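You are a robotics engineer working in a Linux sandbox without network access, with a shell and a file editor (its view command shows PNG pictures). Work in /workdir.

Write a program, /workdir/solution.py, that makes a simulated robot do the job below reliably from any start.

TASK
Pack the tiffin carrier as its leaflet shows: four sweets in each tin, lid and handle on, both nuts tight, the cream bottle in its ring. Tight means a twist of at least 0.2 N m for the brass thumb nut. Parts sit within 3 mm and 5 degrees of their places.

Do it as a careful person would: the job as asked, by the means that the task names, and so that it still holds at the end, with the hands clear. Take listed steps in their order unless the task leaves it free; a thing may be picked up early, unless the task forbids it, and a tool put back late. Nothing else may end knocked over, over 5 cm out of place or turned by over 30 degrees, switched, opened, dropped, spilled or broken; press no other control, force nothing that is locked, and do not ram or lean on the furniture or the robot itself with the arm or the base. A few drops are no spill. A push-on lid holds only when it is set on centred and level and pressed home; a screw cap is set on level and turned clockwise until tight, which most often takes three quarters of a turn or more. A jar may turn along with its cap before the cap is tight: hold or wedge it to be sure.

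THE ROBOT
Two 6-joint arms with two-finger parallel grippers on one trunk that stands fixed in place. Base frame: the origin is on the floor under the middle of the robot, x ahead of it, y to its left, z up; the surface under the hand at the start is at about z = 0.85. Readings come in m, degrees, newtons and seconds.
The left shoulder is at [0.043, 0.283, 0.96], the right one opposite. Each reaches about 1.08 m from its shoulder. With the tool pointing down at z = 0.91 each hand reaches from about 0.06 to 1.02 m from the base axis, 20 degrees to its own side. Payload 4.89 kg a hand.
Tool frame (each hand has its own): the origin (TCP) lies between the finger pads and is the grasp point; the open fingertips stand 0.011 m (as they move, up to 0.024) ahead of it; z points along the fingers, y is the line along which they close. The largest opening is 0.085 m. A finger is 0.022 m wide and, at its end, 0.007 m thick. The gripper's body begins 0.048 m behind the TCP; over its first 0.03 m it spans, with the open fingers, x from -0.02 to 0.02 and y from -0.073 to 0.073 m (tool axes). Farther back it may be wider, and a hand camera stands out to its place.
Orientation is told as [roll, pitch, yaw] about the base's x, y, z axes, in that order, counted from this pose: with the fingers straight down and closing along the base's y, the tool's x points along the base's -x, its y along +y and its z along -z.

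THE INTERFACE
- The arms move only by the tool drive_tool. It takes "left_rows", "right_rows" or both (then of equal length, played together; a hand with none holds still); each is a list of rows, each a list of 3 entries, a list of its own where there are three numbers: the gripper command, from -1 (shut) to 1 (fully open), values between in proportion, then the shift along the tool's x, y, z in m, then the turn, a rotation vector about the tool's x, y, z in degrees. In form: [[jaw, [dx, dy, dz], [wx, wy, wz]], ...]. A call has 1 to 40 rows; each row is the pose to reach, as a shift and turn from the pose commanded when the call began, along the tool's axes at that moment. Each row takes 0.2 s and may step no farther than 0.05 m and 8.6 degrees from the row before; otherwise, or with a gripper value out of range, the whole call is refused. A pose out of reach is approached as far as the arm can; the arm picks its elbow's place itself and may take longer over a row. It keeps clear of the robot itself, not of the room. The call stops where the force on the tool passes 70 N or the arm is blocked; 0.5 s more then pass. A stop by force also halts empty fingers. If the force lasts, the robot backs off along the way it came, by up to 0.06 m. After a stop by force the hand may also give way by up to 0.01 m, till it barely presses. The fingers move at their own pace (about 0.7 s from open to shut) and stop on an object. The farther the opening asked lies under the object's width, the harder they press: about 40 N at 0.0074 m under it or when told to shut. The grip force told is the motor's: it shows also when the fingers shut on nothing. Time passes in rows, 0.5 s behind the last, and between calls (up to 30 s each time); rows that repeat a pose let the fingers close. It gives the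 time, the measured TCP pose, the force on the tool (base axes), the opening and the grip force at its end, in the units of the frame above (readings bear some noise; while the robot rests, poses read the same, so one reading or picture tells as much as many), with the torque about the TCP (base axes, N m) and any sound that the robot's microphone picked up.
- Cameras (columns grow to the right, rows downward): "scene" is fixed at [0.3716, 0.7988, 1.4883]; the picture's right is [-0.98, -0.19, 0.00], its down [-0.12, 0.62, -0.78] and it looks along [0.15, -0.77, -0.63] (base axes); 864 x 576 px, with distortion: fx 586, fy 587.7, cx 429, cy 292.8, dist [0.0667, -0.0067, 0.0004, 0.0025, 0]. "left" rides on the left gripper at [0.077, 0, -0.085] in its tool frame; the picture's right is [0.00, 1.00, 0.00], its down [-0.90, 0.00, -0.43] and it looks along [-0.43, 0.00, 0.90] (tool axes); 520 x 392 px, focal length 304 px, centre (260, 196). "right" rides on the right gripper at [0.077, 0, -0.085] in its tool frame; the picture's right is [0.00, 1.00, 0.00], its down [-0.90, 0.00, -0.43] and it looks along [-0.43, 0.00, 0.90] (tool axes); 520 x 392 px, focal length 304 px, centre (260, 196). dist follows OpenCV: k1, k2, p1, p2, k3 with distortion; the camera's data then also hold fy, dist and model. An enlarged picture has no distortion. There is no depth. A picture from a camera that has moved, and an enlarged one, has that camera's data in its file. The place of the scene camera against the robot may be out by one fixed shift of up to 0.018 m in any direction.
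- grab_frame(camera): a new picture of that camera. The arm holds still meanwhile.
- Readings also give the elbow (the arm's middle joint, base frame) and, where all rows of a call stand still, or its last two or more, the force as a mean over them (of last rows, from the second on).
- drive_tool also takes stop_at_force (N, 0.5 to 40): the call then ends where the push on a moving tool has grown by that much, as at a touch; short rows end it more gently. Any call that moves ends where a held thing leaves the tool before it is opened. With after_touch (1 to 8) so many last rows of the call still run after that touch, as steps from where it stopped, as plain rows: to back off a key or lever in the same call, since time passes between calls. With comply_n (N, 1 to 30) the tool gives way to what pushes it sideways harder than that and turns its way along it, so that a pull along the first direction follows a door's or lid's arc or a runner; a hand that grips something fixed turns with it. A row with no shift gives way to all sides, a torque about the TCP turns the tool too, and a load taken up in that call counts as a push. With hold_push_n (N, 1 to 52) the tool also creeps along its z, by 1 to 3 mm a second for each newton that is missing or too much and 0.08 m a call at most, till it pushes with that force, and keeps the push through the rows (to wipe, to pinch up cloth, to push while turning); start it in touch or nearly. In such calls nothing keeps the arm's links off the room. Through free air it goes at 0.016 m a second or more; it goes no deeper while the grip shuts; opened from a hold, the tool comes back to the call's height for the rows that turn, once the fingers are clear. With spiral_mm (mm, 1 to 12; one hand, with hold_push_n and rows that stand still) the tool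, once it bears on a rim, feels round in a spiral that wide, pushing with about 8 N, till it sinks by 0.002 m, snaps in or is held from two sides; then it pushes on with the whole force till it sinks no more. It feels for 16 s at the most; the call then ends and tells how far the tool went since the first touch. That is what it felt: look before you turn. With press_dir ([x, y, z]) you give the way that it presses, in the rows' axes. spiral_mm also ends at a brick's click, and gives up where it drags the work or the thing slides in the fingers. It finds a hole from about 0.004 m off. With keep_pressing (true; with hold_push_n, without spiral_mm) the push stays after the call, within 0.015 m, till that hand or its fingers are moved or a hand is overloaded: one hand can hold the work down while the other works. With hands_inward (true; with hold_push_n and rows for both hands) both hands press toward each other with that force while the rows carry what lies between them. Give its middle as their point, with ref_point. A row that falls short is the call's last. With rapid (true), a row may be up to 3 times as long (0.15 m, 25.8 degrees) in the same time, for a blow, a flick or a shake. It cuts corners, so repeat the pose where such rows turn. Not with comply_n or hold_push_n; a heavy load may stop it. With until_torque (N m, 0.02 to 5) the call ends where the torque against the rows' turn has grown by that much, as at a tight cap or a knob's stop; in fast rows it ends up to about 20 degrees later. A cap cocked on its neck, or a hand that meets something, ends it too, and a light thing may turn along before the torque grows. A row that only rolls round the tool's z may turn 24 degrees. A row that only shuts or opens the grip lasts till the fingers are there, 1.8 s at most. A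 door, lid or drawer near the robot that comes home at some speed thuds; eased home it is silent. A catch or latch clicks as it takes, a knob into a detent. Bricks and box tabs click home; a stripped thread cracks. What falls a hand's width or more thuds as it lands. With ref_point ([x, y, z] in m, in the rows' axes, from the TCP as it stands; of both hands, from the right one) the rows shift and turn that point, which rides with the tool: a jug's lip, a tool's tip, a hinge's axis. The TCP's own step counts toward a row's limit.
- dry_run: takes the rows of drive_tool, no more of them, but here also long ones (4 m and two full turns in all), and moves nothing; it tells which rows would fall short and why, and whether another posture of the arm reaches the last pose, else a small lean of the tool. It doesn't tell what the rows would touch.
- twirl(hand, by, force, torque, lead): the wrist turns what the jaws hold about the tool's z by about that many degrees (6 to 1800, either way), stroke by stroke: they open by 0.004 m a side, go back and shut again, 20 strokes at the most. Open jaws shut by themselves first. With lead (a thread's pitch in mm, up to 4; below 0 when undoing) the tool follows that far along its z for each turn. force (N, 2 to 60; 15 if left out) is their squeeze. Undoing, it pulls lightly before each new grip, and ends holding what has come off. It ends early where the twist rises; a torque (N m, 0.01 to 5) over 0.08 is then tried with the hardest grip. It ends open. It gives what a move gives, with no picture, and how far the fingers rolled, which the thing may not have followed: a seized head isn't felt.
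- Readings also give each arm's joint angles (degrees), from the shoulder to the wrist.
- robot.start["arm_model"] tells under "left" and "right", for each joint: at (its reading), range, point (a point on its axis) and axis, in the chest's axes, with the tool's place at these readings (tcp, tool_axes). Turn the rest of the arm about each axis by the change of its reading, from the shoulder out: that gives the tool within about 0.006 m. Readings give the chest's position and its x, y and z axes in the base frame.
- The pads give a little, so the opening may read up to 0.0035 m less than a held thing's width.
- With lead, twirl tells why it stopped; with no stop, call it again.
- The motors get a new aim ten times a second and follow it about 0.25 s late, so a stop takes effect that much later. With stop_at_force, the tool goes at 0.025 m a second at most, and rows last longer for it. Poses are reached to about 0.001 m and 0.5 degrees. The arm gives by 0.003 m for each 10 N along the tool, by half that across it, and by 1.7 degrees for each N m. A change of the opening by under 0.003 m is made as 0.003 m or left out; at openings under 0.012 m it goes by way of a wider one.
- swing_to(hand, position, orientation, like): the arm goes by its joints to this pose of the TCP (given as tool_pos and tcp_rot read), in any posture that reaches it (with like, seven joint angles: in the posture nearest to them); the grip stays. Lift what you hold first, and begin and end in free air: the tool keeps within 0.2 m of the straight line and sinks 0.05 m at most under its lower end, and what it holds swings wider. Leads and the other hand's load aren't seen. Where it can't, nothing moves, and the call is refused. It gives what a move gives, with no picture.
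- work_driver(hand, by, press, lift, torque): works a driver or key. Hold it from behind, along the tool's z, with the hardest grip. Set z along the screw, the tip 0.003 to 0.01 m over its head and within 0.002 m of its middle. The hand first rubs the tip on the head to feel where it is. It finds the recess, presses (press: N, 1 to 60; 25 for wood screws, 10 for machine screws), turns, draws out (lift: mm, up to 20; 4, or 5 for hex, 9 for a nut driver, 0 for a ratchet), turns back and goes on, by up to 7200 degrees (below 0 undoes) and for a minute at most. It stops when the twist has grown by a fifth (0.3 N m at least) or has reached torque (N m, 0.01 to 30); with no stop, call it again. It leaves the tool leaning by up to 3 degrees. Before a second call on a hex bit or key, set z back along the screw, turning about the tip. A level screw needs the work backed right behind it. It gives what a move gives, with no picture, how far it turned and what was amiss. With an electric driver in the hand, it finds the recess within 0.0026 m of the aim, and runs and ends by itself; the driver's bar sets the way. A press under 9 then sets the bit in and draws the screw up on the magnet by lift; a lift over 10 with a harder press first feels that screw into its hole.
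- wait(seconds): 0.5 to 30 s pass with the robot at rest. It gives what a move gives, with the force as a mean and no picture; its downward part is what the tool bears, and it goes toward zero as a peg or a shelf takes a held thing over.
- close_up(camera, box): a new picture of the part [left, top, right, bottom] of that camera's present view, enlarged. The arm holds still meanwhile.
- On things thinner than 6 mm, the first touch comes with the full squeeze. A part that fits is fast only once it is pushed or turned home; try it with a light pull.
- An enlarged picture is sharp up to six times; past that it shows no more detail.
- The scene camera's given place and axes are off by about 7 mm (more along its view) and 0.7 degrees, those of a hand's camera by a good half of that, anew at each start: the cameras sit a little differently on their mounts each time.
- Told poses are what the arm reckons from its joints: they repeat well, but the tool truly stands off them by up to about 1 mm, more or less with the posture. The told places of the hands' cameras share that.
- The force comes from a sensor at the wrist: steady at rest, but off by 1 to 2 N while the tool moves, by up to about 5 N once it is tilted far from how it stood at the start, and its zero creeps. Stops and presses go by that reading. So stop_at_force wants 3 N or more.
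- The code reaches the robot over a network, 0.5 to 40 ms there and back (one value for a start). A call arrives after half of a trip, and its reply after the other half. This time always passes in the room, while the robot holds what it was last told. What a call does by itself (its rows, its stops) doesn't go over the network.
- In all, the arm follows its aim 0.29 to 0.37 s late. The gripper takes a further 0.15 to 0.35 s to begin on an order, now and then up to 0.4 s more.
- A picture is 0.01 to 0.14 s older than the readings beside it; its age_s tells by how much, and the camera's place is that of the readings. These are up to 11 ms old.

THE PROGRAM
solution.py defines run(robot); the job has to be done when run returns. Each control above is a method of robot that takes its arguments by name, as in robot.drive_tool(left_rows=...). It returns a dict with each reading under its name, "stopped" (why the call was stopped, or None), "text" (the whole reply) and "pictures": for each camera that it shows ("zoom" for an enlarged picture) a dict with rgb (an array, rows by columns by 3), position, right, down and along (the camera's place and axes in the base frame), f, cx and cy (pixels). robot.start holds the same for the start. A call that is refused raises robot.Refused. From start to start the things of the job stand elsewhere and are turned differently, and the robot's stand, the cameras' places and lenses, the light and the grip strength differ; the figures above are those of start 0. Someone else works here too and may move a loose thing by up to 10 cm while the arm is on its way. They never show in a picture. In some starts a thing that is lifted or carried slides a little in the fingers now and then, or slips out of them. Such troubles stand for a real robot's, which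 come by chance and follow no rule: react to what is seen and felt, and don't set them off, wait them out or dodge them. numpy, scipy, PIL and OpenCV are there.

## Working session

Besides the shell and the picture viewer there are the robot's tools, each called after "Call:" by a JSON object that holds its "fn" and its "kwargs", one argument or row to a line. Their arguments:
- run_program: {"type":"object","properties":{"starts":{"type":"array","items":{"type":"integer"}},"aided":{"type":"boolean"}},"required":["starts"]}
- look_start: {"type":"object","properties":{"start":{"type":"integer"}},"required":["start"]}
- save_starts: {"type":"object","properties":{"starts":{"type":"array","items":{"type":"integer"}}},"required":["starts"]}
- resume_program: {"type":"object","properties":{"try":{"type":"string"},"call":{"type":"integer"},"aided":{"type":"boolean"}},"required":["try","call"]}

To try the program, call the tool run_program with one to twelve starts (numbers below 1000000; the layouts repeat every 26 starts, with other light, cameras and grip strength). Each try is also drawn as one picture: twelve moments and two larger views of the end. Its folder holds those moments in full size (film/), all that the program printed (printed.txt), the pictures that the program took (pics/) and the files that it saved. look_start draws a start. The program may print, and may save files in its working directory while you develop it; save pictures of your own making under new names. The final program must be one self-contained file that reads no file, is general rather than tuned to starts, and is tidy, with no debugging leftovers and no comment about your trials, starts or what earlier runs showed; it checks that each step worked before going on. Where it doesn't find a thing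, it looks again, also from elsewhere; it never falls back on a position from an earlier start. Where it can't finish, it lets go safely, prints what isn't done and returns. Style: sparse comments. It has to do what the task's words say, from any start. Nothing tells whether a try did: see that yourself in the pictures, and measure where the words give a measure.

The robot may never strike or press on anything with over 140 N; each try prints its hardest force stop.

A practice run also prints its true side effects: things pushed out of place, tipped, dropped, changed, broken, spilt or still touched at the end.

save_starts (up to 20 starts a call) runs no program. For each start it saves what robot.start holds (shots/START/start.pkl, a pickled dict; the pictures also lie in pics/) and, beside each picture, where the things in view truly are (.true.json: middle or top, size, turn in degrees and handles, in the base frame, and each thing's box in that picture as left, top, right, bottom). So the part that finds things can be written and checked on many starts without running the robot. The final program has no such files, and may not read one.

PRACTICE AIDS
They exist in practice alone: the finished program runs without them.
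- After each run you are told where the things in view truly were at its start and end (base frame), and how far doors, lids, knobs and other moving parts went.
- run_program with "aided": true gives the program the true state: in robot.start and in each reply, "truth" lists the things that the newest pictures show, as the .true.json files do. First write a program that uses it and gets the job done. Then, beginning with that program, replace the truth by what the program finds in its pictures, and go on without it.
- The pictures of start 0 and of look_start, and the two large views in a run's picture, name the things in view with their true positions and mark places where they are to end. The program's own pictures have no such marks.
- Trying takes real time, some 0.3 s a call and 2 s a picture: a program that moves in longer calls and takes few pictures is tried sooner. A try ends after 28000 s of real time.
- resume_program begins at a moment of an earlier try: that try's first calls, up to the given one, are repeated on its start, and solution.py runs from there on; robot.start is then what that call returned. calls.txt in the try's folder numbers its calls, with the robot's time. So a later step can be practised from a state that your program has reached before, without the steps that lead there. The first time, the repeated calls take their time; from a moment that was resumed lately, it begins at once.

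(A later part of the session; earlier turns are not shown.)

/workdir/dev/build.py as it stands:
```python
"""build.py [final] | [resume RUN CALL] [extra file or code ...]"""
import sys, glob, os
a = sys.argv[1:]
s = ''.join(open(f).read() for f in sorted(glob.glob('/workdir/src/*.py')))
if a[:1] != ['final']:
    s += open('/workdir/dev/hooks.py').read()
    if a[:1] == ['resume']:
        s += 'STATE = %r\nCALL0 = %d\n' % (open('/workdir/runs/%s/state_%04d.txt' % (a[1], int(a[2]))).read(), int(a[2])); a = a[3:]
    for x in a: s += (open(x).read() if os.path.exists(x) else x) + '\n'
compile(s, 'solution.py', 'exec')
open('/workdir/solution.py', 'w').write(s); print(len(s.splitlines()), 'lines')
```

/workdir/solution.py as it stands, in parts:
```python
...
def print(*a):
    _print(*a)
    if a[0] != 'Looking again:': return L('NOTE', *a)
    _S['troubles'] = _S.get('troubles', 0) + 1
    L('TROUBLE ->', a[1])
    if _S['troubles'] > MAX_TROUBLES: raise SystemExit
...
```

```bash
cd /workdir; cat src/40_cell.py; ls runs | tail -5; ls runs/047* | head -20
```

```text
# ---------------------------------------------------------------- the work place

POSSIBLE, LIKELY = 0.25, 0.3


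def surroundings():
    """Keep-out points in the board's frame: its edge, the leaning leaflet, the appliances and the clutter at both ends."""
    wall = block((0, 0), (-600, 600), (0, 280), step=10)
    beside = np.select([wall[:, 1] < -245 * MM, wall[:, 1] > 235 * MM], [335 * MM, 255 * MM])
    wall[:, 0] = np.maximum(218 * MM + (wall[:, 2] + 8 * MM) * np.tan(np.radians(30)), beside)
    edge = [block((x, x), (-400, 400), (0, 0)) for x in (165, -165)] + [block((-165, 165), (y, y), (0, 0)) for y in (400, -400)]
    ends = [block((0, 250), (515, 515), (0, 130), step=10), block((90, 240), (-530, -422), (18, 18), step=10),
            block((255, 335), (-535, -298), (18, 18), step=10)]
    return np.unique(np.vstack([wall] + edge + ends), axis=0)


def cheapest(options, penalty, allowed=lambda option: True):
    """The allowed (cost, option) that is cheapest once its penalty is added."""
    best = np.inf, None
    for cost, option in sorted(options, key=lambda entry: entry[0]):
        if cost >= best[0]:
            break
        total = cost + penalty(option)
        if total < best[0] and allowed(option):
            best = total, option
    return best


class Carrier:
    """The frame with what has been packed so far; those things are posed in the frame's own axes."""

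    def __init__(self):
        self.pose = None
        self.layers = [Thing(BASE, Pose([0, 0, 0]))]
        self.sweets, self.nuts, self.tight, self.bottle = {}, {}, False, None

    @property
    def top(self):
        return self.layers[-1]

    @property
    def top_pose(self):
        return self.pose @ self.top.pose

    @property
    def height(self):
        return BOARD + max(ROD_TOP, self.top.body[:, 2].max())

    @property
    def free_slots(self):
        return [slot for slot in SLOTS if slot not in self.sweets] if self.top.kind in TINS else []

    @property
    def filling(self):
        return SWEETS[TINS.index(self.top.kind)]

    @property
    def body(self):
        fitted = [thing.body for thing in self.layers + list(self.nuts.values()) + [self.bottle] if thing]
        return self.pose(np.vstack(fitted + [self.top.pose(thing.body) for thing in self.sweets.values()]))

    @property
    def bare_rods(self):
        return [side for side in (1, -1) if side not in self.nuts]

    def outline(self):
        if self.top.kind in TINS:
            return tin_outline(self.free_slots)
        return HANDLE_ON_LID if self.top.kind is YOKE else self.top.kind.shape

    def carries(self, thing):
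        return norm(self.pose.local(thing.middle)[:2]) < 70 * MM

    def follow(self, top):
        """Places the frame under its top layer, which was seen at this pose."""
        frame = top @ self.top.pose.inverse()
        self.pose = Pose([*(top.p - frame.R @ (self.top.pose.p * LEVEL))[:2], BOARD], spin(frame.yaw))

    def measure(self, views, slack=(3, 3, 1, 0.3, 0.3, 2), least=0.4):
        """Fits the top layer, from all round if the carrier seems to have shifted, and then the rods."""
        views = [view.without(self.pose(nut.body) for nut in self.nuts.values()) for view in views]
        top, share = fit(self.outline(), self.top_pose, views, slack, (5, 2.5, 1.2))
        if share < 0.7:
            starts = [top] + [self.top_pose.shifted(7 * MM * heading(yaw)) for yaw in range(0, 360, 60)]
            fits = [fit(self.outline(), start, views, (4, 4, *slack[2:5], 4), (5, 5, 2.5, 1.2)) for start in starts]
            top, share = max([(top, share)] + [entry for entry in fits if entry[1] > share + 0.12], key=lambda entry: entry[1])
        if share < least:
            raise Trouble('the carrier is not where it was')
        self.follow(top)
        if self.bare_rods:
            rods = rods_outline(np.clip(self.top.body[:, 2].max() / MM + 2, 120, 166), self.bare_rods)
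            self.pose, _ = fit(rods, self.pose, views, (0.8, 0.8, 0.3, 0.01, 0.01, 0.5), (2.5, 1.2))
        if self.top.kind is not BASE:
            self.top.pose = self.pose.inverse() @ top


class Cell:
    """Knows where things are, and moves the arms among them."""

    def __init__(self, robot):
        self.arms = [Arm(robot, 'left'), Arm(robot, 'right')]
        self.arms[0].other, self.arms[1].other = self.arms[::-1]
        self.carrier, self.loose, self.board, self.surveys = Carrier(), [], None, 0

    def obstacles(self, near, radius=0.4, without=None):
        if self.board is None:
            return vec(0, 0, 0)[None]
        bodies = [thing.body for thing in self.loose if thing is not without and thing.score > POSSIBLE]
        points = np.vstack([self.board.pose(SURROUNDINGS)] + bodies + ([self.carrier.body] if self.carrier.pose else []))
        return points[norm((points - near)[:, :2]) < radius]

    def route(self, arm, goal, pull):
        """Up, across and down, drawn in towards the arm's base by pull; lower where the arm would not reach."""
        ends = arm.aim, goal
        height = self.carrier.height + 14 * MM + max(map(arm.droop, ends))
        inward = [q.shifted(pull * unit((arm.base - q.p) * LEVEL)) for q in ends if pull]
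        high = [q.at_height(max(q.p[2], height)) for q in (arm.aim, *inward, goal)]
        return [arm.lowered_to_reach(q, min(q.p[2] for q in ends)) for q in high[:1] + arm.path(high[1:], 0.04, high[0])]

    def park(self, arm):
        if not arm.parked and not arm.steadying:
            self.travel(arm, arm.home)

    def go(self, arm, goal, opening=None):
        self.park(arm.other)
        if opening is not None:
            arm.opening = opening
        self.travel(arm, goal)

    def travel(self, arm, goal):
        obstacles = self.obstacles((arm.aim.p + goal.p) / 2, norm(goal.p - arm.aim.p) / 2 + 0.5)

        def tightness(route):
            least = min(arm.clearance(q, max(arm.width, arm.opening), obstacles, arm.load) for q in route[1:-1] or route)
            return 1 / least - 1 / ROOMY if least > 2.5 * MM else np.inf

        _, route = cheapest([(200 * pull, self.route(arm, goal, pull)) for pull in (0, 0.06, 0.12, 0.2)], tightness)
        if route is None:
            raise Trouble('there is no free way')
        up = route[:1] * 2 if route[0].p[2] > arm.aim.p[2] + MM else []
        over = route[-1:] * 2 if route[-1].p[2] > goal.p[2] + MM else []
        arm.move(*up, *route[1:-1], *over, goal)

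    def view_from(self, arm, target, eye, **options):
        """Takes the camera to eye, or as near as it gets. Returns whether it came there."""
        pose = arm.vantage(target, eye, self.carrier.height + 40 * MM, **options)
        self.park(arm.other)
        if pose is None or not arm.manages(pose):
            return False
        try:
            self.go(arm, pose, None if arm.load else 85 * MM)
        except Trouble:
            return False
        return True

    def circle_round(self, arm, target, radius, count=3, without=None):
        """Enlarged views of the target from several sides where nothing stands in the way."""
        obstacles, views = self.obstacles(target, 0.25, without) - target, []
        height = max(self.carrier.height + 0.12 - target[2], 0.2)
        eyes = [vec(-back, side, height)
                for back, side in ((0.1, 0.1), (0.03, 0), (0.1, -0.1), (0.02, 0.13), (0.02, -0.13), (0.16, 0))]

        def hidden(eye):
            along = obstacles @ unit(eye)
            return np.sum((along > 20 * MM) & (norm(np.cross(obstacles, unit(eye))) < 15 * MM)) > 40

        chosen = sorted(eyes, key=hidden)[:count]
        for eye in sorted(chosen, key=lambda eye: eye[1] * np.sign(target[1] - arm.aim.p[1])):
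            if self.view_from(arm, target, target + eye):
                views.append(arm.look_at(target, radius))
        if not views:
            raise Trouble('a view is out of reach')
        return views

    def prepare(self):
        """Finds the board, and corrects each hand camera's mounting by looking at a tin from all round."""
        views = []
        for arm in self.arms:
            arm.move(arm.vantage(vec(0.54, 0.24 * arm.sign, BOARD), vec(0.42, 0.24 * arm.sign, 1.40), 1.2))
            views.append(arm.look())
        scene = Map(views)
        self.board = Board(scene)
        score, yaws = scene.match(TIN, range(0, 180, 10))
        cells = peaks(score * (self.board.inset(GRID) > -0.1), 0.1, 0.2)[:3]
        tins = [Pose(GRID[cell] + BOARD * UP, spin(yaws[cell])) for cell in cells]
        for arm in self.arms:
            tins.sort(key=lambda tin: norm(tin.p - self.board.pose(vec(0, 0.2 * arm.sign, 0))))
            arm.calibrated = arm.calibrated or any(self.calibrate(arm, tin) for tin in tins)
            if not arm.calibrated:
                raise Trouble('no tin was seen')

    def calibrate(self, arm, tin):
        target, views = tin.p + 0.03 * UP, []
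        for yaw, back, height, aside in ((0, 0.08, 0.40, (-0.4 * arm.sign, -0.25)), (-75, 0.06, 0.31, (0, 0)),
                                         (-60, 0.13, 0.27, (-0.3, -0.2)), (0, 0.05, 0.28, (0, 0)), (0, 0.24, 0.25, (0, 0)),
                                         (60, 0.13, 0.27, (0.3, -0.2)), (75, 0.06, 0.31, (0, 0))):
            if self.view_from(arm, target, target - back * heading(yaw) + height * UP, yaw=yaw, aside=aside):
                views.append(arm.look_at(target, 0.085))
        arm.fix[:] = 0
        tin, _ = fit(Outline(TIN_RIM), tin, views, (10, 10, 3, 2, 2, 0.01), (12, 6, 3), fix=arm.fix)
        return fit(TIN, tin, views, (3, 3, 3, 2, 2, 10), (4, 2, 1, 0.6), fix=arm.fix)[1] > 0.7

    def survey(self):
        """Looks over the whole board, each time from somewhere else, and lists what lies about."""
        views, tiles = [], []
        dx, dy = ((0, 0), (-0.03, 0.06), (0.02, -0.05))[self.surveys % 3]
        self.surveys += 1
        for arm in sorted(self.arms, key=lambda arm: arm.parked):
            for back, ahead, side in ((-0.16, -0.07, 0.08), (0.05, 0.11, 0.08), (0.05, 0.11, 0.36), (-0.16, -0.07, 0.36)):
                y = (side + dy) * arm.sign
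                if self.view_from(arm, self.board.pose(vec(ahead, y, 0)), self.board.pose(vec(back + dx, y, 0.38))):
                    views.append(arm.look())
                    tiles += [arm.look((x, y, x + 200, y + 151)) for x in (0, 160, 320) for y in (0, 120, 240)]
        if not views:
            raise Trouble('no view of the board was reached')
        scene = Map(views)
        known = [thing.pose.p for thing in self.loose if thing.kind.small and thing.score > LIKELY]
        self.board, self.loose = Board(scene), []
        free = (self.board.inset(GRID) > -0.12) & (abs(self.board.pose.local(GRID)[..., 0]) < 0.245)
        self.find_large(scene, tiles, free)
        self.find_small(scene, tiles, free, known)

    def find_large(self, scene, tiles, free):
        def find(shape, yaws, area, base=BOARD):
            score, yaw = scene.match(shape, yaws, base)
            cell = np.unravel_index((score * area).argmax(), area.shape)
            if score[cell] < 0.3:
                return None
            pose = Pose(GRID[cell] + base * UP, spin(yaw[cell]))
            views = [view for view in tiles if view.sees(pose(shape.table[:, :3])).mean() > 0.4]
            pose, share = fit_large(shape, pose, views or scene.views, (4, 4, 3, 3, 3, 5))
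            return pose if share > 0.35 else None

        def claim(body):
            outline = cv2.convexHull(np.round((body[:, :2] - GRID[0, 0, :2]) / CELL).astype(np.int32))
            free[cv2.dilate(cv2.fillConvexPoly(np.zeros(free.shape, np.uint8), outline, 1), np.ones((5, 5))) > 0] = False

        carrier = self.carrier
        if carrier.top.kind is not BASE:
            top = carrier.top_pose
            near = norm((GRID - top.p) * LEVEL) < 0.13
            carrier.follow(find(carrier.outline(), top.yaw + np.arange(-40, 41, 5), near, top.p[2]) or top)
            claim(carrier.pose(FRAME_SOLIDS[0]))
        for kind in (TINS + [COVER, YOKE])[len(carrier.layers) - 1:]:
            if kind is YOKE and carrier.top.kind is BASE:
                frame = find(FRAME, range(45, 136, 5), free)
                if not frame:
                    raise Trouble('the frame was not seen')
                carrier.follow(frame)
                claim(frame(FRAME_SOLIDS[0]))
            pose = find(kind.shape, range(0, 180, 4 if kind is YOKE else 10), free)
            if kind is YOKE and not pose:
                kind, pose = TOPPLED, find(LYING_HANDLE, range(0, 360, 4), free)
            if pose:
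                self.loose.append(Thing(kind, pose))
                for solid in kind.solids:
                    claim(pose(solid))
        for solid in FRAME_SOLIDS:
            claim(carrier.pose(solid))
        tell_apart([thing for thing in self.loose if thing.kind in TINS], TINS[len(carrier.layers) - 1:], scene.views)

    def stances(self, spot):
        tins = [thing.pose for thing in self.loose if thing.kind in TINS]
        for tin in tins + [self.carrier.top_pose] * (self.carrier.top.kind in TINS):
            if norm(tin.local(spot)[:2]) < 52 * MM:
                return [(axis, tin.p[2] + (9 if odds == 1 else 12) * MM, odds) for axis, odds in STANCES]
        return list(self.board.stances(spot))

    def find_small(self, scene, tiles, free, known):
        """Examines round outlines, red caps and the places where things were seen before."""
        caps = cv2.GaussianBlur(scene.colour(RED, BOARD + BOTTLE.height), (0, 0), 2)
        cells = peaks(caps * free, 0.045, 0.5)[:2] + peaks(scene.match(ROUND, [0])[0] * free, 0.045, 0.04)[:28]
        spots, found = [GRID[cell] + (BOARD + 12 * MM) * UP for cell in cells], []
        spots += [spot for spot in known if all(norm((spot - other) * LEVEL) > 8 * MM for other in spots)]
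        for spot in spots:
            views = [view for view in tiles if view.sees(spot + lattice(2 * MM)[::2] * 7).all()]
            views.sort(key=lambda view: norm(view.camera.p - spot))
            if views:
                found.append(identify(spot, views[:6], self.stances(spot)))
        for thing in sorted(found, key=lambda thing: -thing.score):
            if thing.score > 0.12 and all(norm(thing.middle - other.middle) > 20 * MM for other in self.loose):
                self.loose.append(thing)


SURROUNDINGS = surroundings()
047_start275
047_start279
047_start282
047_start283
047_start285
runs/047_start261:
calls.txt
film
film.png
log.txt
ov_0021_0001_calibrate.jpg
ov_0021_0002_calibrate.jpg
ov_0043_0003_calibrate.jpg
ov_0043_0004_calibrate.jpg
ov_0141_0005_measure.jpg
ov_0141_0006_measure.jpg
ov_0147_0007_inspect.jpg
ov_0149_0008_close_in.jpg
ov_0154_0009_load_seen.jpg
ov_0154_0010_load_seen.jpg
ov_0154_0011_load_seen.jpg
ov_0156_0012_load_seen.jpg
ov_0156_0013_load_seen.jpg
ov_0156_0014_load_seen.jpg
ov_0157_0015_measure.jpg
```

```bash
cd /workdir; tail -30 runs/047_start282/log.txt | cut -c1-260; cat src/25_parts.py
```

```text
[1829 1673] dry right hand would fall short: row 4 (row 4: the arm would meet the other arm; short by 0.039 m and 0.0 degrees; no clear posture re
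[1830 1673] dry right hand would fall short: row 5 (row 5: the arm would meet the other arm; short by 0.032 m and 0.0 degrees; no clear posture re
[1841 1682]  identify inspect thumb nut (334.8 474.4 864.9 t85.3 y53.7) score 0.06 
[1841 1682] trouble in seek the next part was not found where it can be taken
[1841 1682] TROUBLE -> the next part was not found where it can be taken
[1931 1703]  fit find (614.4 30.9 1004.3 t0.8 y89.8) moved [ 0. -0.  0.] 0.0 share 0.76
[1931 1703]  identify find_small cream bottle (435.0 262.1 895.1 t0.0 y0.0) score 0.61 
[1931 1703]  identify find_small cream bottle (434.9 262.1 895.0 t0.1 y-0.0) score 0.54 
[1931 1703]  identify find_small golden yolk sweet (691.7 -476.0 866.4 t85.7 y0.4) score 0.18 
[1931 1703]  identify find_small golden yolk sweet (328.3 511.9 865.9 t86.0 y0.1) score 0.21 
[1931 1703]  identify find_small cream bottle (783.0 -99.7 867.5 t85.5 y-0.4) score 0.21 
[1931 1703]  identify find_small cream bottle (784.2 169.3 867.7 t87.8 y0.6) score 0.24 
[1931 1703]  identify find_small golden yolk sweet (403.3 -339.8 870.7 t0.1 y0.0) score 0.17 
[1931 1703]  identify find_small golden yolk sweet (341.4 162.1 865.7 t88.5 y6.0) score 0.17 
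[1931 1703] survey gol 21/86 | cre 61 24/88 21/86 cpu 21.7
[1938 1729]  fit measure (614.2 31.0 1004.3 t1.0 y90.0) moved [-0.2  0.1  0.7] 0.3 share 0.79
[1938 1729]  fit measure (614.4 31.0 858.0 t0.0 y89.7) moved [0.  0.1 0. ] 0.0 share 0.92
[1938 1729]  guess check_nuts thumb nut (614.4 106.2 1031.5 t0.1 y89.7) moved [-0.4  0.2  1.1] score 0.58 
[1938 1729]  guess check_nuts thumb nut (614.3 -43.9 1025.6 t0.1 y89.7) moved [ 0.3  0.1 -4.9] score 0.00 
[1938 1729] === STEP thumb nut
[1947 1742]  identify inspect golden yolk sweet (782.3 159.8 866.0 t83.6 y1.6) score 0.18 
[1956 1755]  identify inspect golden yolk sweet (783.2 -103.6 865.7 t87.9 y0.9) score 0.16 
[1967 1765]  identify inspect thumb nut (324.1 499.9 864.3 t84.8 y58.5) score 0.08 
[1974 1776]  identify inspect golden yolk sweet (691.3 -477.5 866.1 t86.3 y0.9) score 0.13 
[1983 1786]  identify inspect thumb nut (335.5 156.3 864.1 t88.5 y69.2) score 0.07 
[1992 1795]  identify inspect golden yolk sweet (403.0 -352.1 863.0 t0.0 y0.0) score 0.19 
[1992 1795] trouble in seek the next part was not found where it can be taken
[1992 1795] TROUBLE -> the next part was not found where it can be taken
[1992 1795] exit
[1992 1795] END


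# ---------------------------------------------------------------- parts

def pinch(point, closing, approach, bite, width):
    """The tool pose whose fingertips pass this point by bite when they hold something this wide."""
    return Pose(point + approach * (bite - fingertip(width)), np.column_stack([np.cross(closing, approach), closing, approach]))


class Hold:
    """A way to hold a thing: the tool's pose, the thing's width there and the openings to come in and to grip with."""

    def __init__(self, pose, width, gap, pinched, cost):
        self.pose, self.width, self.cost = pose, width * MM, cost
        self.open, self.shut = (width + gap) * MM, max(width - pinched, 0) * MM


class Kind:
    small = soft = False
    lifts = 0, 3 * MM, 6 * MM

    def __init__(self, name, shape, solids):
        self.name, self.shape, self.solids = name, shape, solids
        self.body = np.vstack(solids)
        self.boxes = np.array([np.column_stack([solid.min(0), solid.max(0)]).ravel() for solid in solids])
        self.middle = (self.body.min(0) + self.body.max(0)) / 2
        self.radius = norm(self.body - self.middle).max()

    def placings(self):
        """Lists of poses over a spot, the best first: those that leave it standing, and those that leave it lying."""
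        return [all_round(Pose(UP * lift), 15) for lift in self.lifts], []

    def left_at(self, pose):
        return Thing(self, pose)


class Layer(Kind):
    """A part that slides down the rods. It comes to rest with its base at seat; its holes begin at eyelet."""

    def __init__(self, name, shape, solids, seat, eyelet, grips, hue=None):
        super().__init__(name, shape, solids)
        self.seat, self.eyelet, self.grips, self.hue = seat * MM, eyelet * MM, grips, hue

    def holds(self, pose):
        for point, across, bite, width, gap, cost in self.grips:
            for closing in (heading(across), -heading(across)):
                yield Hold(pose @ pinch(vec(*point) * MM, closing, -UP, bite * MM, width * MM), width, gap, 10, cost)


class Toppled(Kind):
    """The handle on its side. Taken by its uprights and turned nearly upright, it rights itself on its heavy base."""
    standing = Pose(9.4 * MM * UP, turn([-90, 0, 0]))

    def __init__(self):
        super().__init__(YOKE.name, LYING_HANDLE, list(map(self.standing, YOKE.solids)))

    def holds(self, pose):
        slants = (-1, 43, 0), (-1, 30, 15), (-1, 15, 100), (-1, 0, 100), (1, 0, 100), (1, -15, 100)
        for (side, pitch, cost), bite in itertools.product(slants, (6, 2, -2, -5)):
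            tool = pinch(vec(0, 38, 9.4) * MM, vec(side, 0, 0), turn([-pitch, 0, 0]) @ -UP, bite * MM, 66 * MM)
            yield Hold(pose @ tool, 66, 14, 10, cost + 2 * (6 - bite))

    def placings(self):
        flat = all_round(Pose([0, 0, 0]), 15)
        return [[Pose(pose.p, pose.R @ turn([roll, 0, 0])) for pose in flat] for roll in (90, 80, 70)], [flat]

    def left_at(self, pose):
        return Thing(YOKE, Pose((pose @ self.standing).p, spin(pose.yaw))) if pose.tilt > 45 else Thing(self, pose)


class Small(Kind):
    """A round part with a colour test for each face. Its grips (height, width, bite) are for standing and for lying."""
    small = True

    def __init__(self, name, shape, paints, grips, pinched, steady):
        super().__init__(name, shape, [turned(shape.profile / MM)])
        self.paints, self.grips, self.pinched, self.steady = paints, grips, pinched, steady
        self.soft = shape in (SWEET, PUDDING)

    def odds(self, axis, usual):
        """How likely this stance is: a sweet seldom stands on its head, while a nut readily leans on its rim."""
        if self.soft and axis[2] < -0.5:
            return 0.75 * usual
        return 1 if self.shape is NUT and 40 < tilt_of(axis) < 50 else usual

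    def squashed(self, direction, width):
        """This kind as it looks between fingers that are this far apart."""
        kind = copy.copy(self)
        if self.soft:
            kind.shape = copy.copy(self.shape)
            kind.shape.strain = np.eye(3) - np.outer(direction, direction) * np.interp(width / MM, [20, 30.5, 32], [0.42, 0.095, 0])
        return kind

    def closings(self, pose):
        """Lines along which the fingers may close, with their costs. A lying sweet that is taken askew turns in them."""
        if not 13 <= pose.tilt <= 165:
            return [(heading(yaw), 0) for yaw in range(0, 360, 10)]
        across = map(heading, bearing(pose.axis) + vec(90, -90, 75, -75, 105, -105))
        across = [unit(line - pose.axis * (pose.axis @ line)) for line in across]
        askew = map(heading, range(0, 360, 20)) if self.soft and pose.tilt > 60 else ()
        return [(line, 60 * abs(line[2])) for line in across] + [(line, 120 + 60 * abs(line @ pose.axis)) for line in askew]

    def holds(self, pose):
        upright = pose.tilt < 13
        height, width, bite = self.grips[0 if upright else -1]
        point = pose.p + pose.axis * (height * MM - self.shape.height / 2)
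        for (closing, cost), pitch in itertools.product(self.closings(pose), (0, 15, -15) if upright else range(-45, 46, 5)):
            approach = turn(closing * pitch) @ unit(closing * closing[2] - UP)
            slant = np.degrees(np.arccos(np.clip(-approach @ pose.axis, -1, 1)))
            for shallow, aside, gap in itertools.product((0, 3), (0, 5), (11, 7)):
                tool = pinch(point, closing, approach, (bite - shallow) * MM, width * MM)
                tool = tool.shifted(tool.R[:, 0] * np.copysign(aside * MM, tool.R[2, 0] + 1e-6))
                extra = (slant / 3 + 0.6 * aside) * (8 if upright else 1) + 2 * shallow + (11 - gap)
                yield Hold(tool, width, gap, self.pinched, cost + extra)

    def placings(self):
        def poses(stances):
            return [[q for axis in axes for q in all_round(Pose(UP * (lift + self.shape.depth(axis)), turn(lean_of(axis))), 15)]
                    for axes in stances for lift in self.lifts]

        leaning = [[turn(heading(yaw) * tilt) @ UP for yaw in range(0, 360, 30)] for tilt in range(5, self.steady + 1, 5)]
        lying = [[turn(vec(tilt, 0, 0)) @ UP for tilt in (slope, -slope)] for slope in (86, 94, 100)]
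        return poses([[UP]] + leaning), poses(lying)


def metal(hsv):
    return GREY(hsv) | WOOD(hsv)


def gleam(hsv):
    return BRASS(hsv) | (hsv[..., 2] > 0.8)


WALL_GRIPS = [(61 * heading(side * (90 + off)) + 48 * UP, side * (90 + off), 21, 3, 22, abs(off) / 3)
              for side in (1, -1) for off in range(-40, 41, 10)]
TINS = [Layer(f'{colour} tin', TIN, TIN_SOLIDS, 6 + 44 * k, 35, WALL_GRIPS, hue)
        for k, (colour, hue) in enumerate((('green', 76), ('yellow', 43), ('pink', 20)))]
COVER = Layer('lid', LID, LID_SOLIDS, 136.7, 6, [((0, 0, 19.8), off, 8.3, 50, 14, abs(off) / 5) for off in range(-90, 90, 15)])
YOKE = Layer('handle', HANDLE, HANDLE_SOLIDS, 146.2, 0,
             [((x, 0, 51), 90, bite, 16, 18, 19 - bite + abs(x)) for x in (0, 12, -12) for bite in (19, 14, 9)])
TOPPLED = Toppled()
BASE = Kind('frame', FRAME, FRAME_SOLIDS)
SWEETS = [Small('coconut pudding', PUDDING, [GREEN, GREEN, GREEN, PALE], [(18, 33, 9)], 1.4, 20),
          Small('golden yolk sweet', SWEET, [WHITE, WHITE, AMBER, AMBER], [(18, 33, 9)], 1.4, 20),
          Small('flower dumpling', SWEET, [GREY, metal, PURPLE, PURPLE], [(18, 33, 9)], 1.4, 20)]
THUMB_NUT = Small('thumb nut', NUT, [BRASS, gleam] * 2 + [BRASS] * 3, [(10, 26.5, 6.5), (10, 26.5, 7.5)], 7, 20)
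CREAM = Small('cream bottle', BOTTLE, [WHITE, WHITE, WHITE, RED, RED], [(66, 20.5, 9), (40, 30, 11)], 4, 5)
SMALL = SWEETS + [THUMB_NUT, CREAM]


class Thing:
    def __init__(self, kind, pose, score=1.0):
        self.kind, self.pose, self.score = kind, pose, score

    @property
    def middle(self):
        return self.pose(self.kind.middle)

    @property
    def body(self):
        return self.pose(self.kind.body)


def fit_large(shape, start, views, slack, axes=np.eye(3), swing=90):
    """Fits a large part. Only the lugs tell how a tin or the lid is turned, so they are sought up to swing either way."""
    rolls = (0, -16, 16) if shape is LYING_HANDLE else (0,)
    starts = [start.turned_about(start(vec(0, 14, 9.4) * MM), start.R[:, 0] * roll) for roll in rolls]
    pose, share = max((fit(shape, each, views, slack, (6, 3, 1.5), axes) for each in starts), key=lambda entry: entry[1])
    if shape in (TIN, LID):
        ears, step = (TIN_LUGS, 90) if shape is TIN else (LID_LUGS, 4)
        fits = [(fit(ears, pose.spun(yaw), views, (0.3, 0.3, 0.3, 0.2, 0.2, 2), (3, 1)), yaw)
                for yaw in wrap(np.arange(0, 180, step), 180) if abs(yaw) <= swing]
        (pose, _), _ = max(fits, key=lambda entry: entry[0][1] - 0.03 * (entry[1] != 0))
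    return fit(shape, pose, views, (2, 2, 2, 2, 2, 2), (1.5, 0.8)) if share else (pose, share)


def wall_hue(pose, views):
    wall, hues = turned([(59, 20), (59, 32)]), [45.0]
    for view in views:
        facing = (unit(pose.local(view.camera.p) - wall) * unit(wall * LEVEL)).sum(1) > 0.35
        hues.extend(view.sample(view.colours(), view.project(pose(wall[facing & view.sees(pose(wall))])))[:, 0])
    return np.median(wrap(np.array(hues) - 60)) + 60


def tell_apart(tins, kinds, views):
    """Shares these kinds out among the tins by the hues of their walls, which the light may shift all together."""
    hues = [wall_hue(tin.pose, views) for tin in tins]
    best = min(itertools.permutations(kinds, len(tins)),
               key=lambda order: sum(min(abs(kind.hue - hue), 35) ** 2 for kind, hue in zip(order, hues)))
    for tin, kind in zip(tins, best):
        tin.kind = kind


def likeness(kind, pose, patches, shifts, blur):
    """How much the pictures look like this small part, by edges and colours, for each shift of its pose."""
    edges, faces = np.zeros((2, len(shifts))), np.zeros((len(kind.paints), 2, len(shifts)))
    for view in patches:
        eye = pose.local(view.camera.p)
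        offsets = (view.project(pose.p + shifts) - view.project(pose.p))[:, None]
        points, tangent, _, _, shown = kind.shape.edges(eye)
        pixels = view.project(pose(points[shown]))
        along = doubled(view.project(pose(points[shown] + 1e-4 * tangent[shown])) - pixels)
        if blur not in view.cache:
            field = cv2.GaussianBlur(edge_field(view.cue('any'), 1.0, 0.02), (0, 0), 2 * blur)
            view.cache[blur] = np.dstack([field * view.clear[..., None], view.clear.astype(np.float32)])
        found = view.sample(view.cache[blur], pixels + offsets)
        edges += (found[..., :2] * along).sum((1, 2)), found[..., 2].sum(1) * 0.7 + 15
        for total, test, points, area in zip(faces, kind.paints, *kind.shape.skin(eye)):
            if test not in view.cache:
                view.cache[test] = np.dstack([test(view.colours()) * view.clear, view.clear]).astype(np.float32)
            if area.any():
                pixels = view.project(pose(points[area > 0]))
                total += (area[area > 0] @ view.sample(view.cache[test], pixels + offsets)).T
    weight = np.sqrt(faces[:, 1]) + 1e-9
    return edges[0] / edges[1] * (faces[:, 0] / weight).sum(0) / weight.sum(0)


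def lattice(reach, first=vec(1, 0, 0), second=vec(0, 1, 0)):
    steps = np.arange(-reach, reach + 1e-6, 2 * MM)
    return np.array([a * first + b * second for a in steps for b in steps])


def best_guess(kind, guesses, views, shifts, axes=np.eye(3)):
    """Of the guesses (pose, odds, slack) at a small part, each tried at all shifts, the one that fits the views best."""
    middle = guesses[0][0].p
    patches = [view.patch(middle, kind.radius + abs(shifts).max() + 14 * MM) for view in views]
    if not any((kind.paints[-2](view.colours()) * view.clear).sum() > 20 for view in patches):
        return Thing(kind, guesses[0][0], 0)
    ranked, found = [], []
    for pose, odds, slack in guesses:
        score = likeness(kind, pose, patches, shifts, 1.0)
        ranked.append((odds * score.max(), pose.shifted(shifts[score.argmax()]), odds, slack))
    ranked.sort(key=lambda entry: -entry[0])
    tried = collections.Counter()
    for score, guess, odds, slack in ranked:
        tried[round(guess.tilt)] += 1
        if not found or score > 0.65 * ranked[0][0] and tried[round(guess.tilt)] <= 2:
            pose, _ = fit(kind.shape, guess, patches, slack, (2.5, 1.5), axes)
            found.append(Thing(kind, pose, odds * likeness(kind, pose, patches, np.zeros((1, 3)), 0.5)[0]))
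    return max(found, key=lambda thing: thing.score)


def identify(spot, views, stances, kinds=SMALL, reach=10 * MM):
    """The small part, and its pose, that best explains what the views show near a spot."""
    found, stances = [], list(stances)
    for kind in kinds:
        guesses = [(Pose([*spot[:2], ground + kind.shape.depth(axis)], turn(lean_of(axis))), kind.odds(axis, odds),
                    (2, 2, 0.7, 0.5, 0.5, 0.5) if odds == 1 else (2, 2, 1.5, 8, 8, 8)) for axis, ground, odds in stances]
        found.append(best_guess(kind, guesses, views, lattice(reach)))
    return max(found, key=lambda thing: thing.score)


def topped(sweet, views):
    """Whether the middle of a sweet's top is coloured. This tells it from an empty ring on a steel floor."""
    top = sweet.pose(lattice(2 * MM) + UP * sweet.kind.shape.height / 2)
    return all(np.median(view.sample(view.colours(), view.project(top))[:, 1]) > 0.24 for view in views)
```

View /workdir/runs/047_start282/film.png

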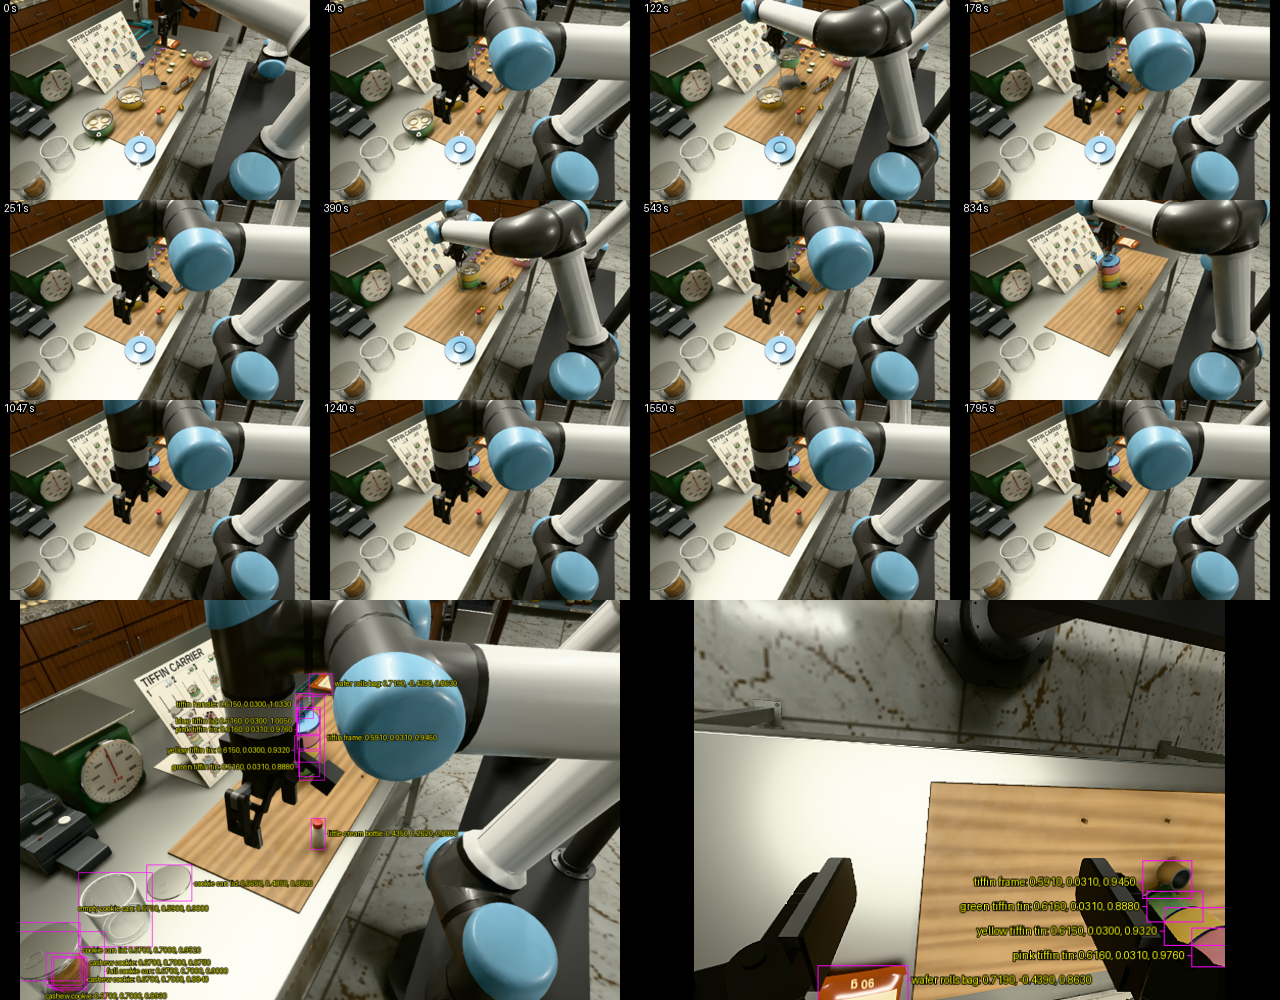

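```bash
cd /workdir; python3 dev/build.py final; wc solution.py; grep -n "open(\|imwrite\|log(\|MAX_TROUBLES\|truth\|pickle\|^import\|^from" solution.py; grep -n "#" solution.py | head -40; python3 -c "import solution; print('ok')"; cp solution.py dev/final_048.py; md5sum solution.py
```

```text
1948 lines
 1948 11594 95286 solution.py
2:import collections
3:import contextlib
4:import copy
5:import itertools
6:import re
8:import cv2
9:import numpy as np
10:from scipy.linalg import block_diag
11:from scipy.ndimage import gaussian_filter1d, maximum_filter
12:from scipy.spatial import cKDTree
13:from scipy.spatial.transform import Rotation
438:                image = np.dstack([0.7 * np.log(level), (r - g) / level, ((r + g) / 2 - b) / level])
440:                image = {'blue': (b - r) / level - 0.5 * np.log(level), 'gold': ((r + g) / 2 - b) / level,
441:                         'steel': (b - r) / level, 'dark': -np.log(level)}[name][..., None]
1470:        return 12 * np.log(ROOMY / least)
30:# ---------------------------------------------------------------- geometry
151:# ---------------------------------------------------------------- shapes (millimetres, from each thing's own base)
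349:# ---------------------------------------------------------------- pictures
543:# ---------------------------------------------------------------- the table from above
653:# ---------------------------------------------------------------- parts
909:# ---------------------------------------------------------------- arms
1157:# ---------------------------------------------------------------- the work place
1444:# ---------------------------------------------------------------- handling
1612:        if arm.load.kind is TOPPLED:  # grip away from the carrier, so that a leaning hand has room
1640:# ---------------------------------------------------------------- the job
ok
00371e68a4dfe7485ed6a37c4c52ef08  solution.py
```

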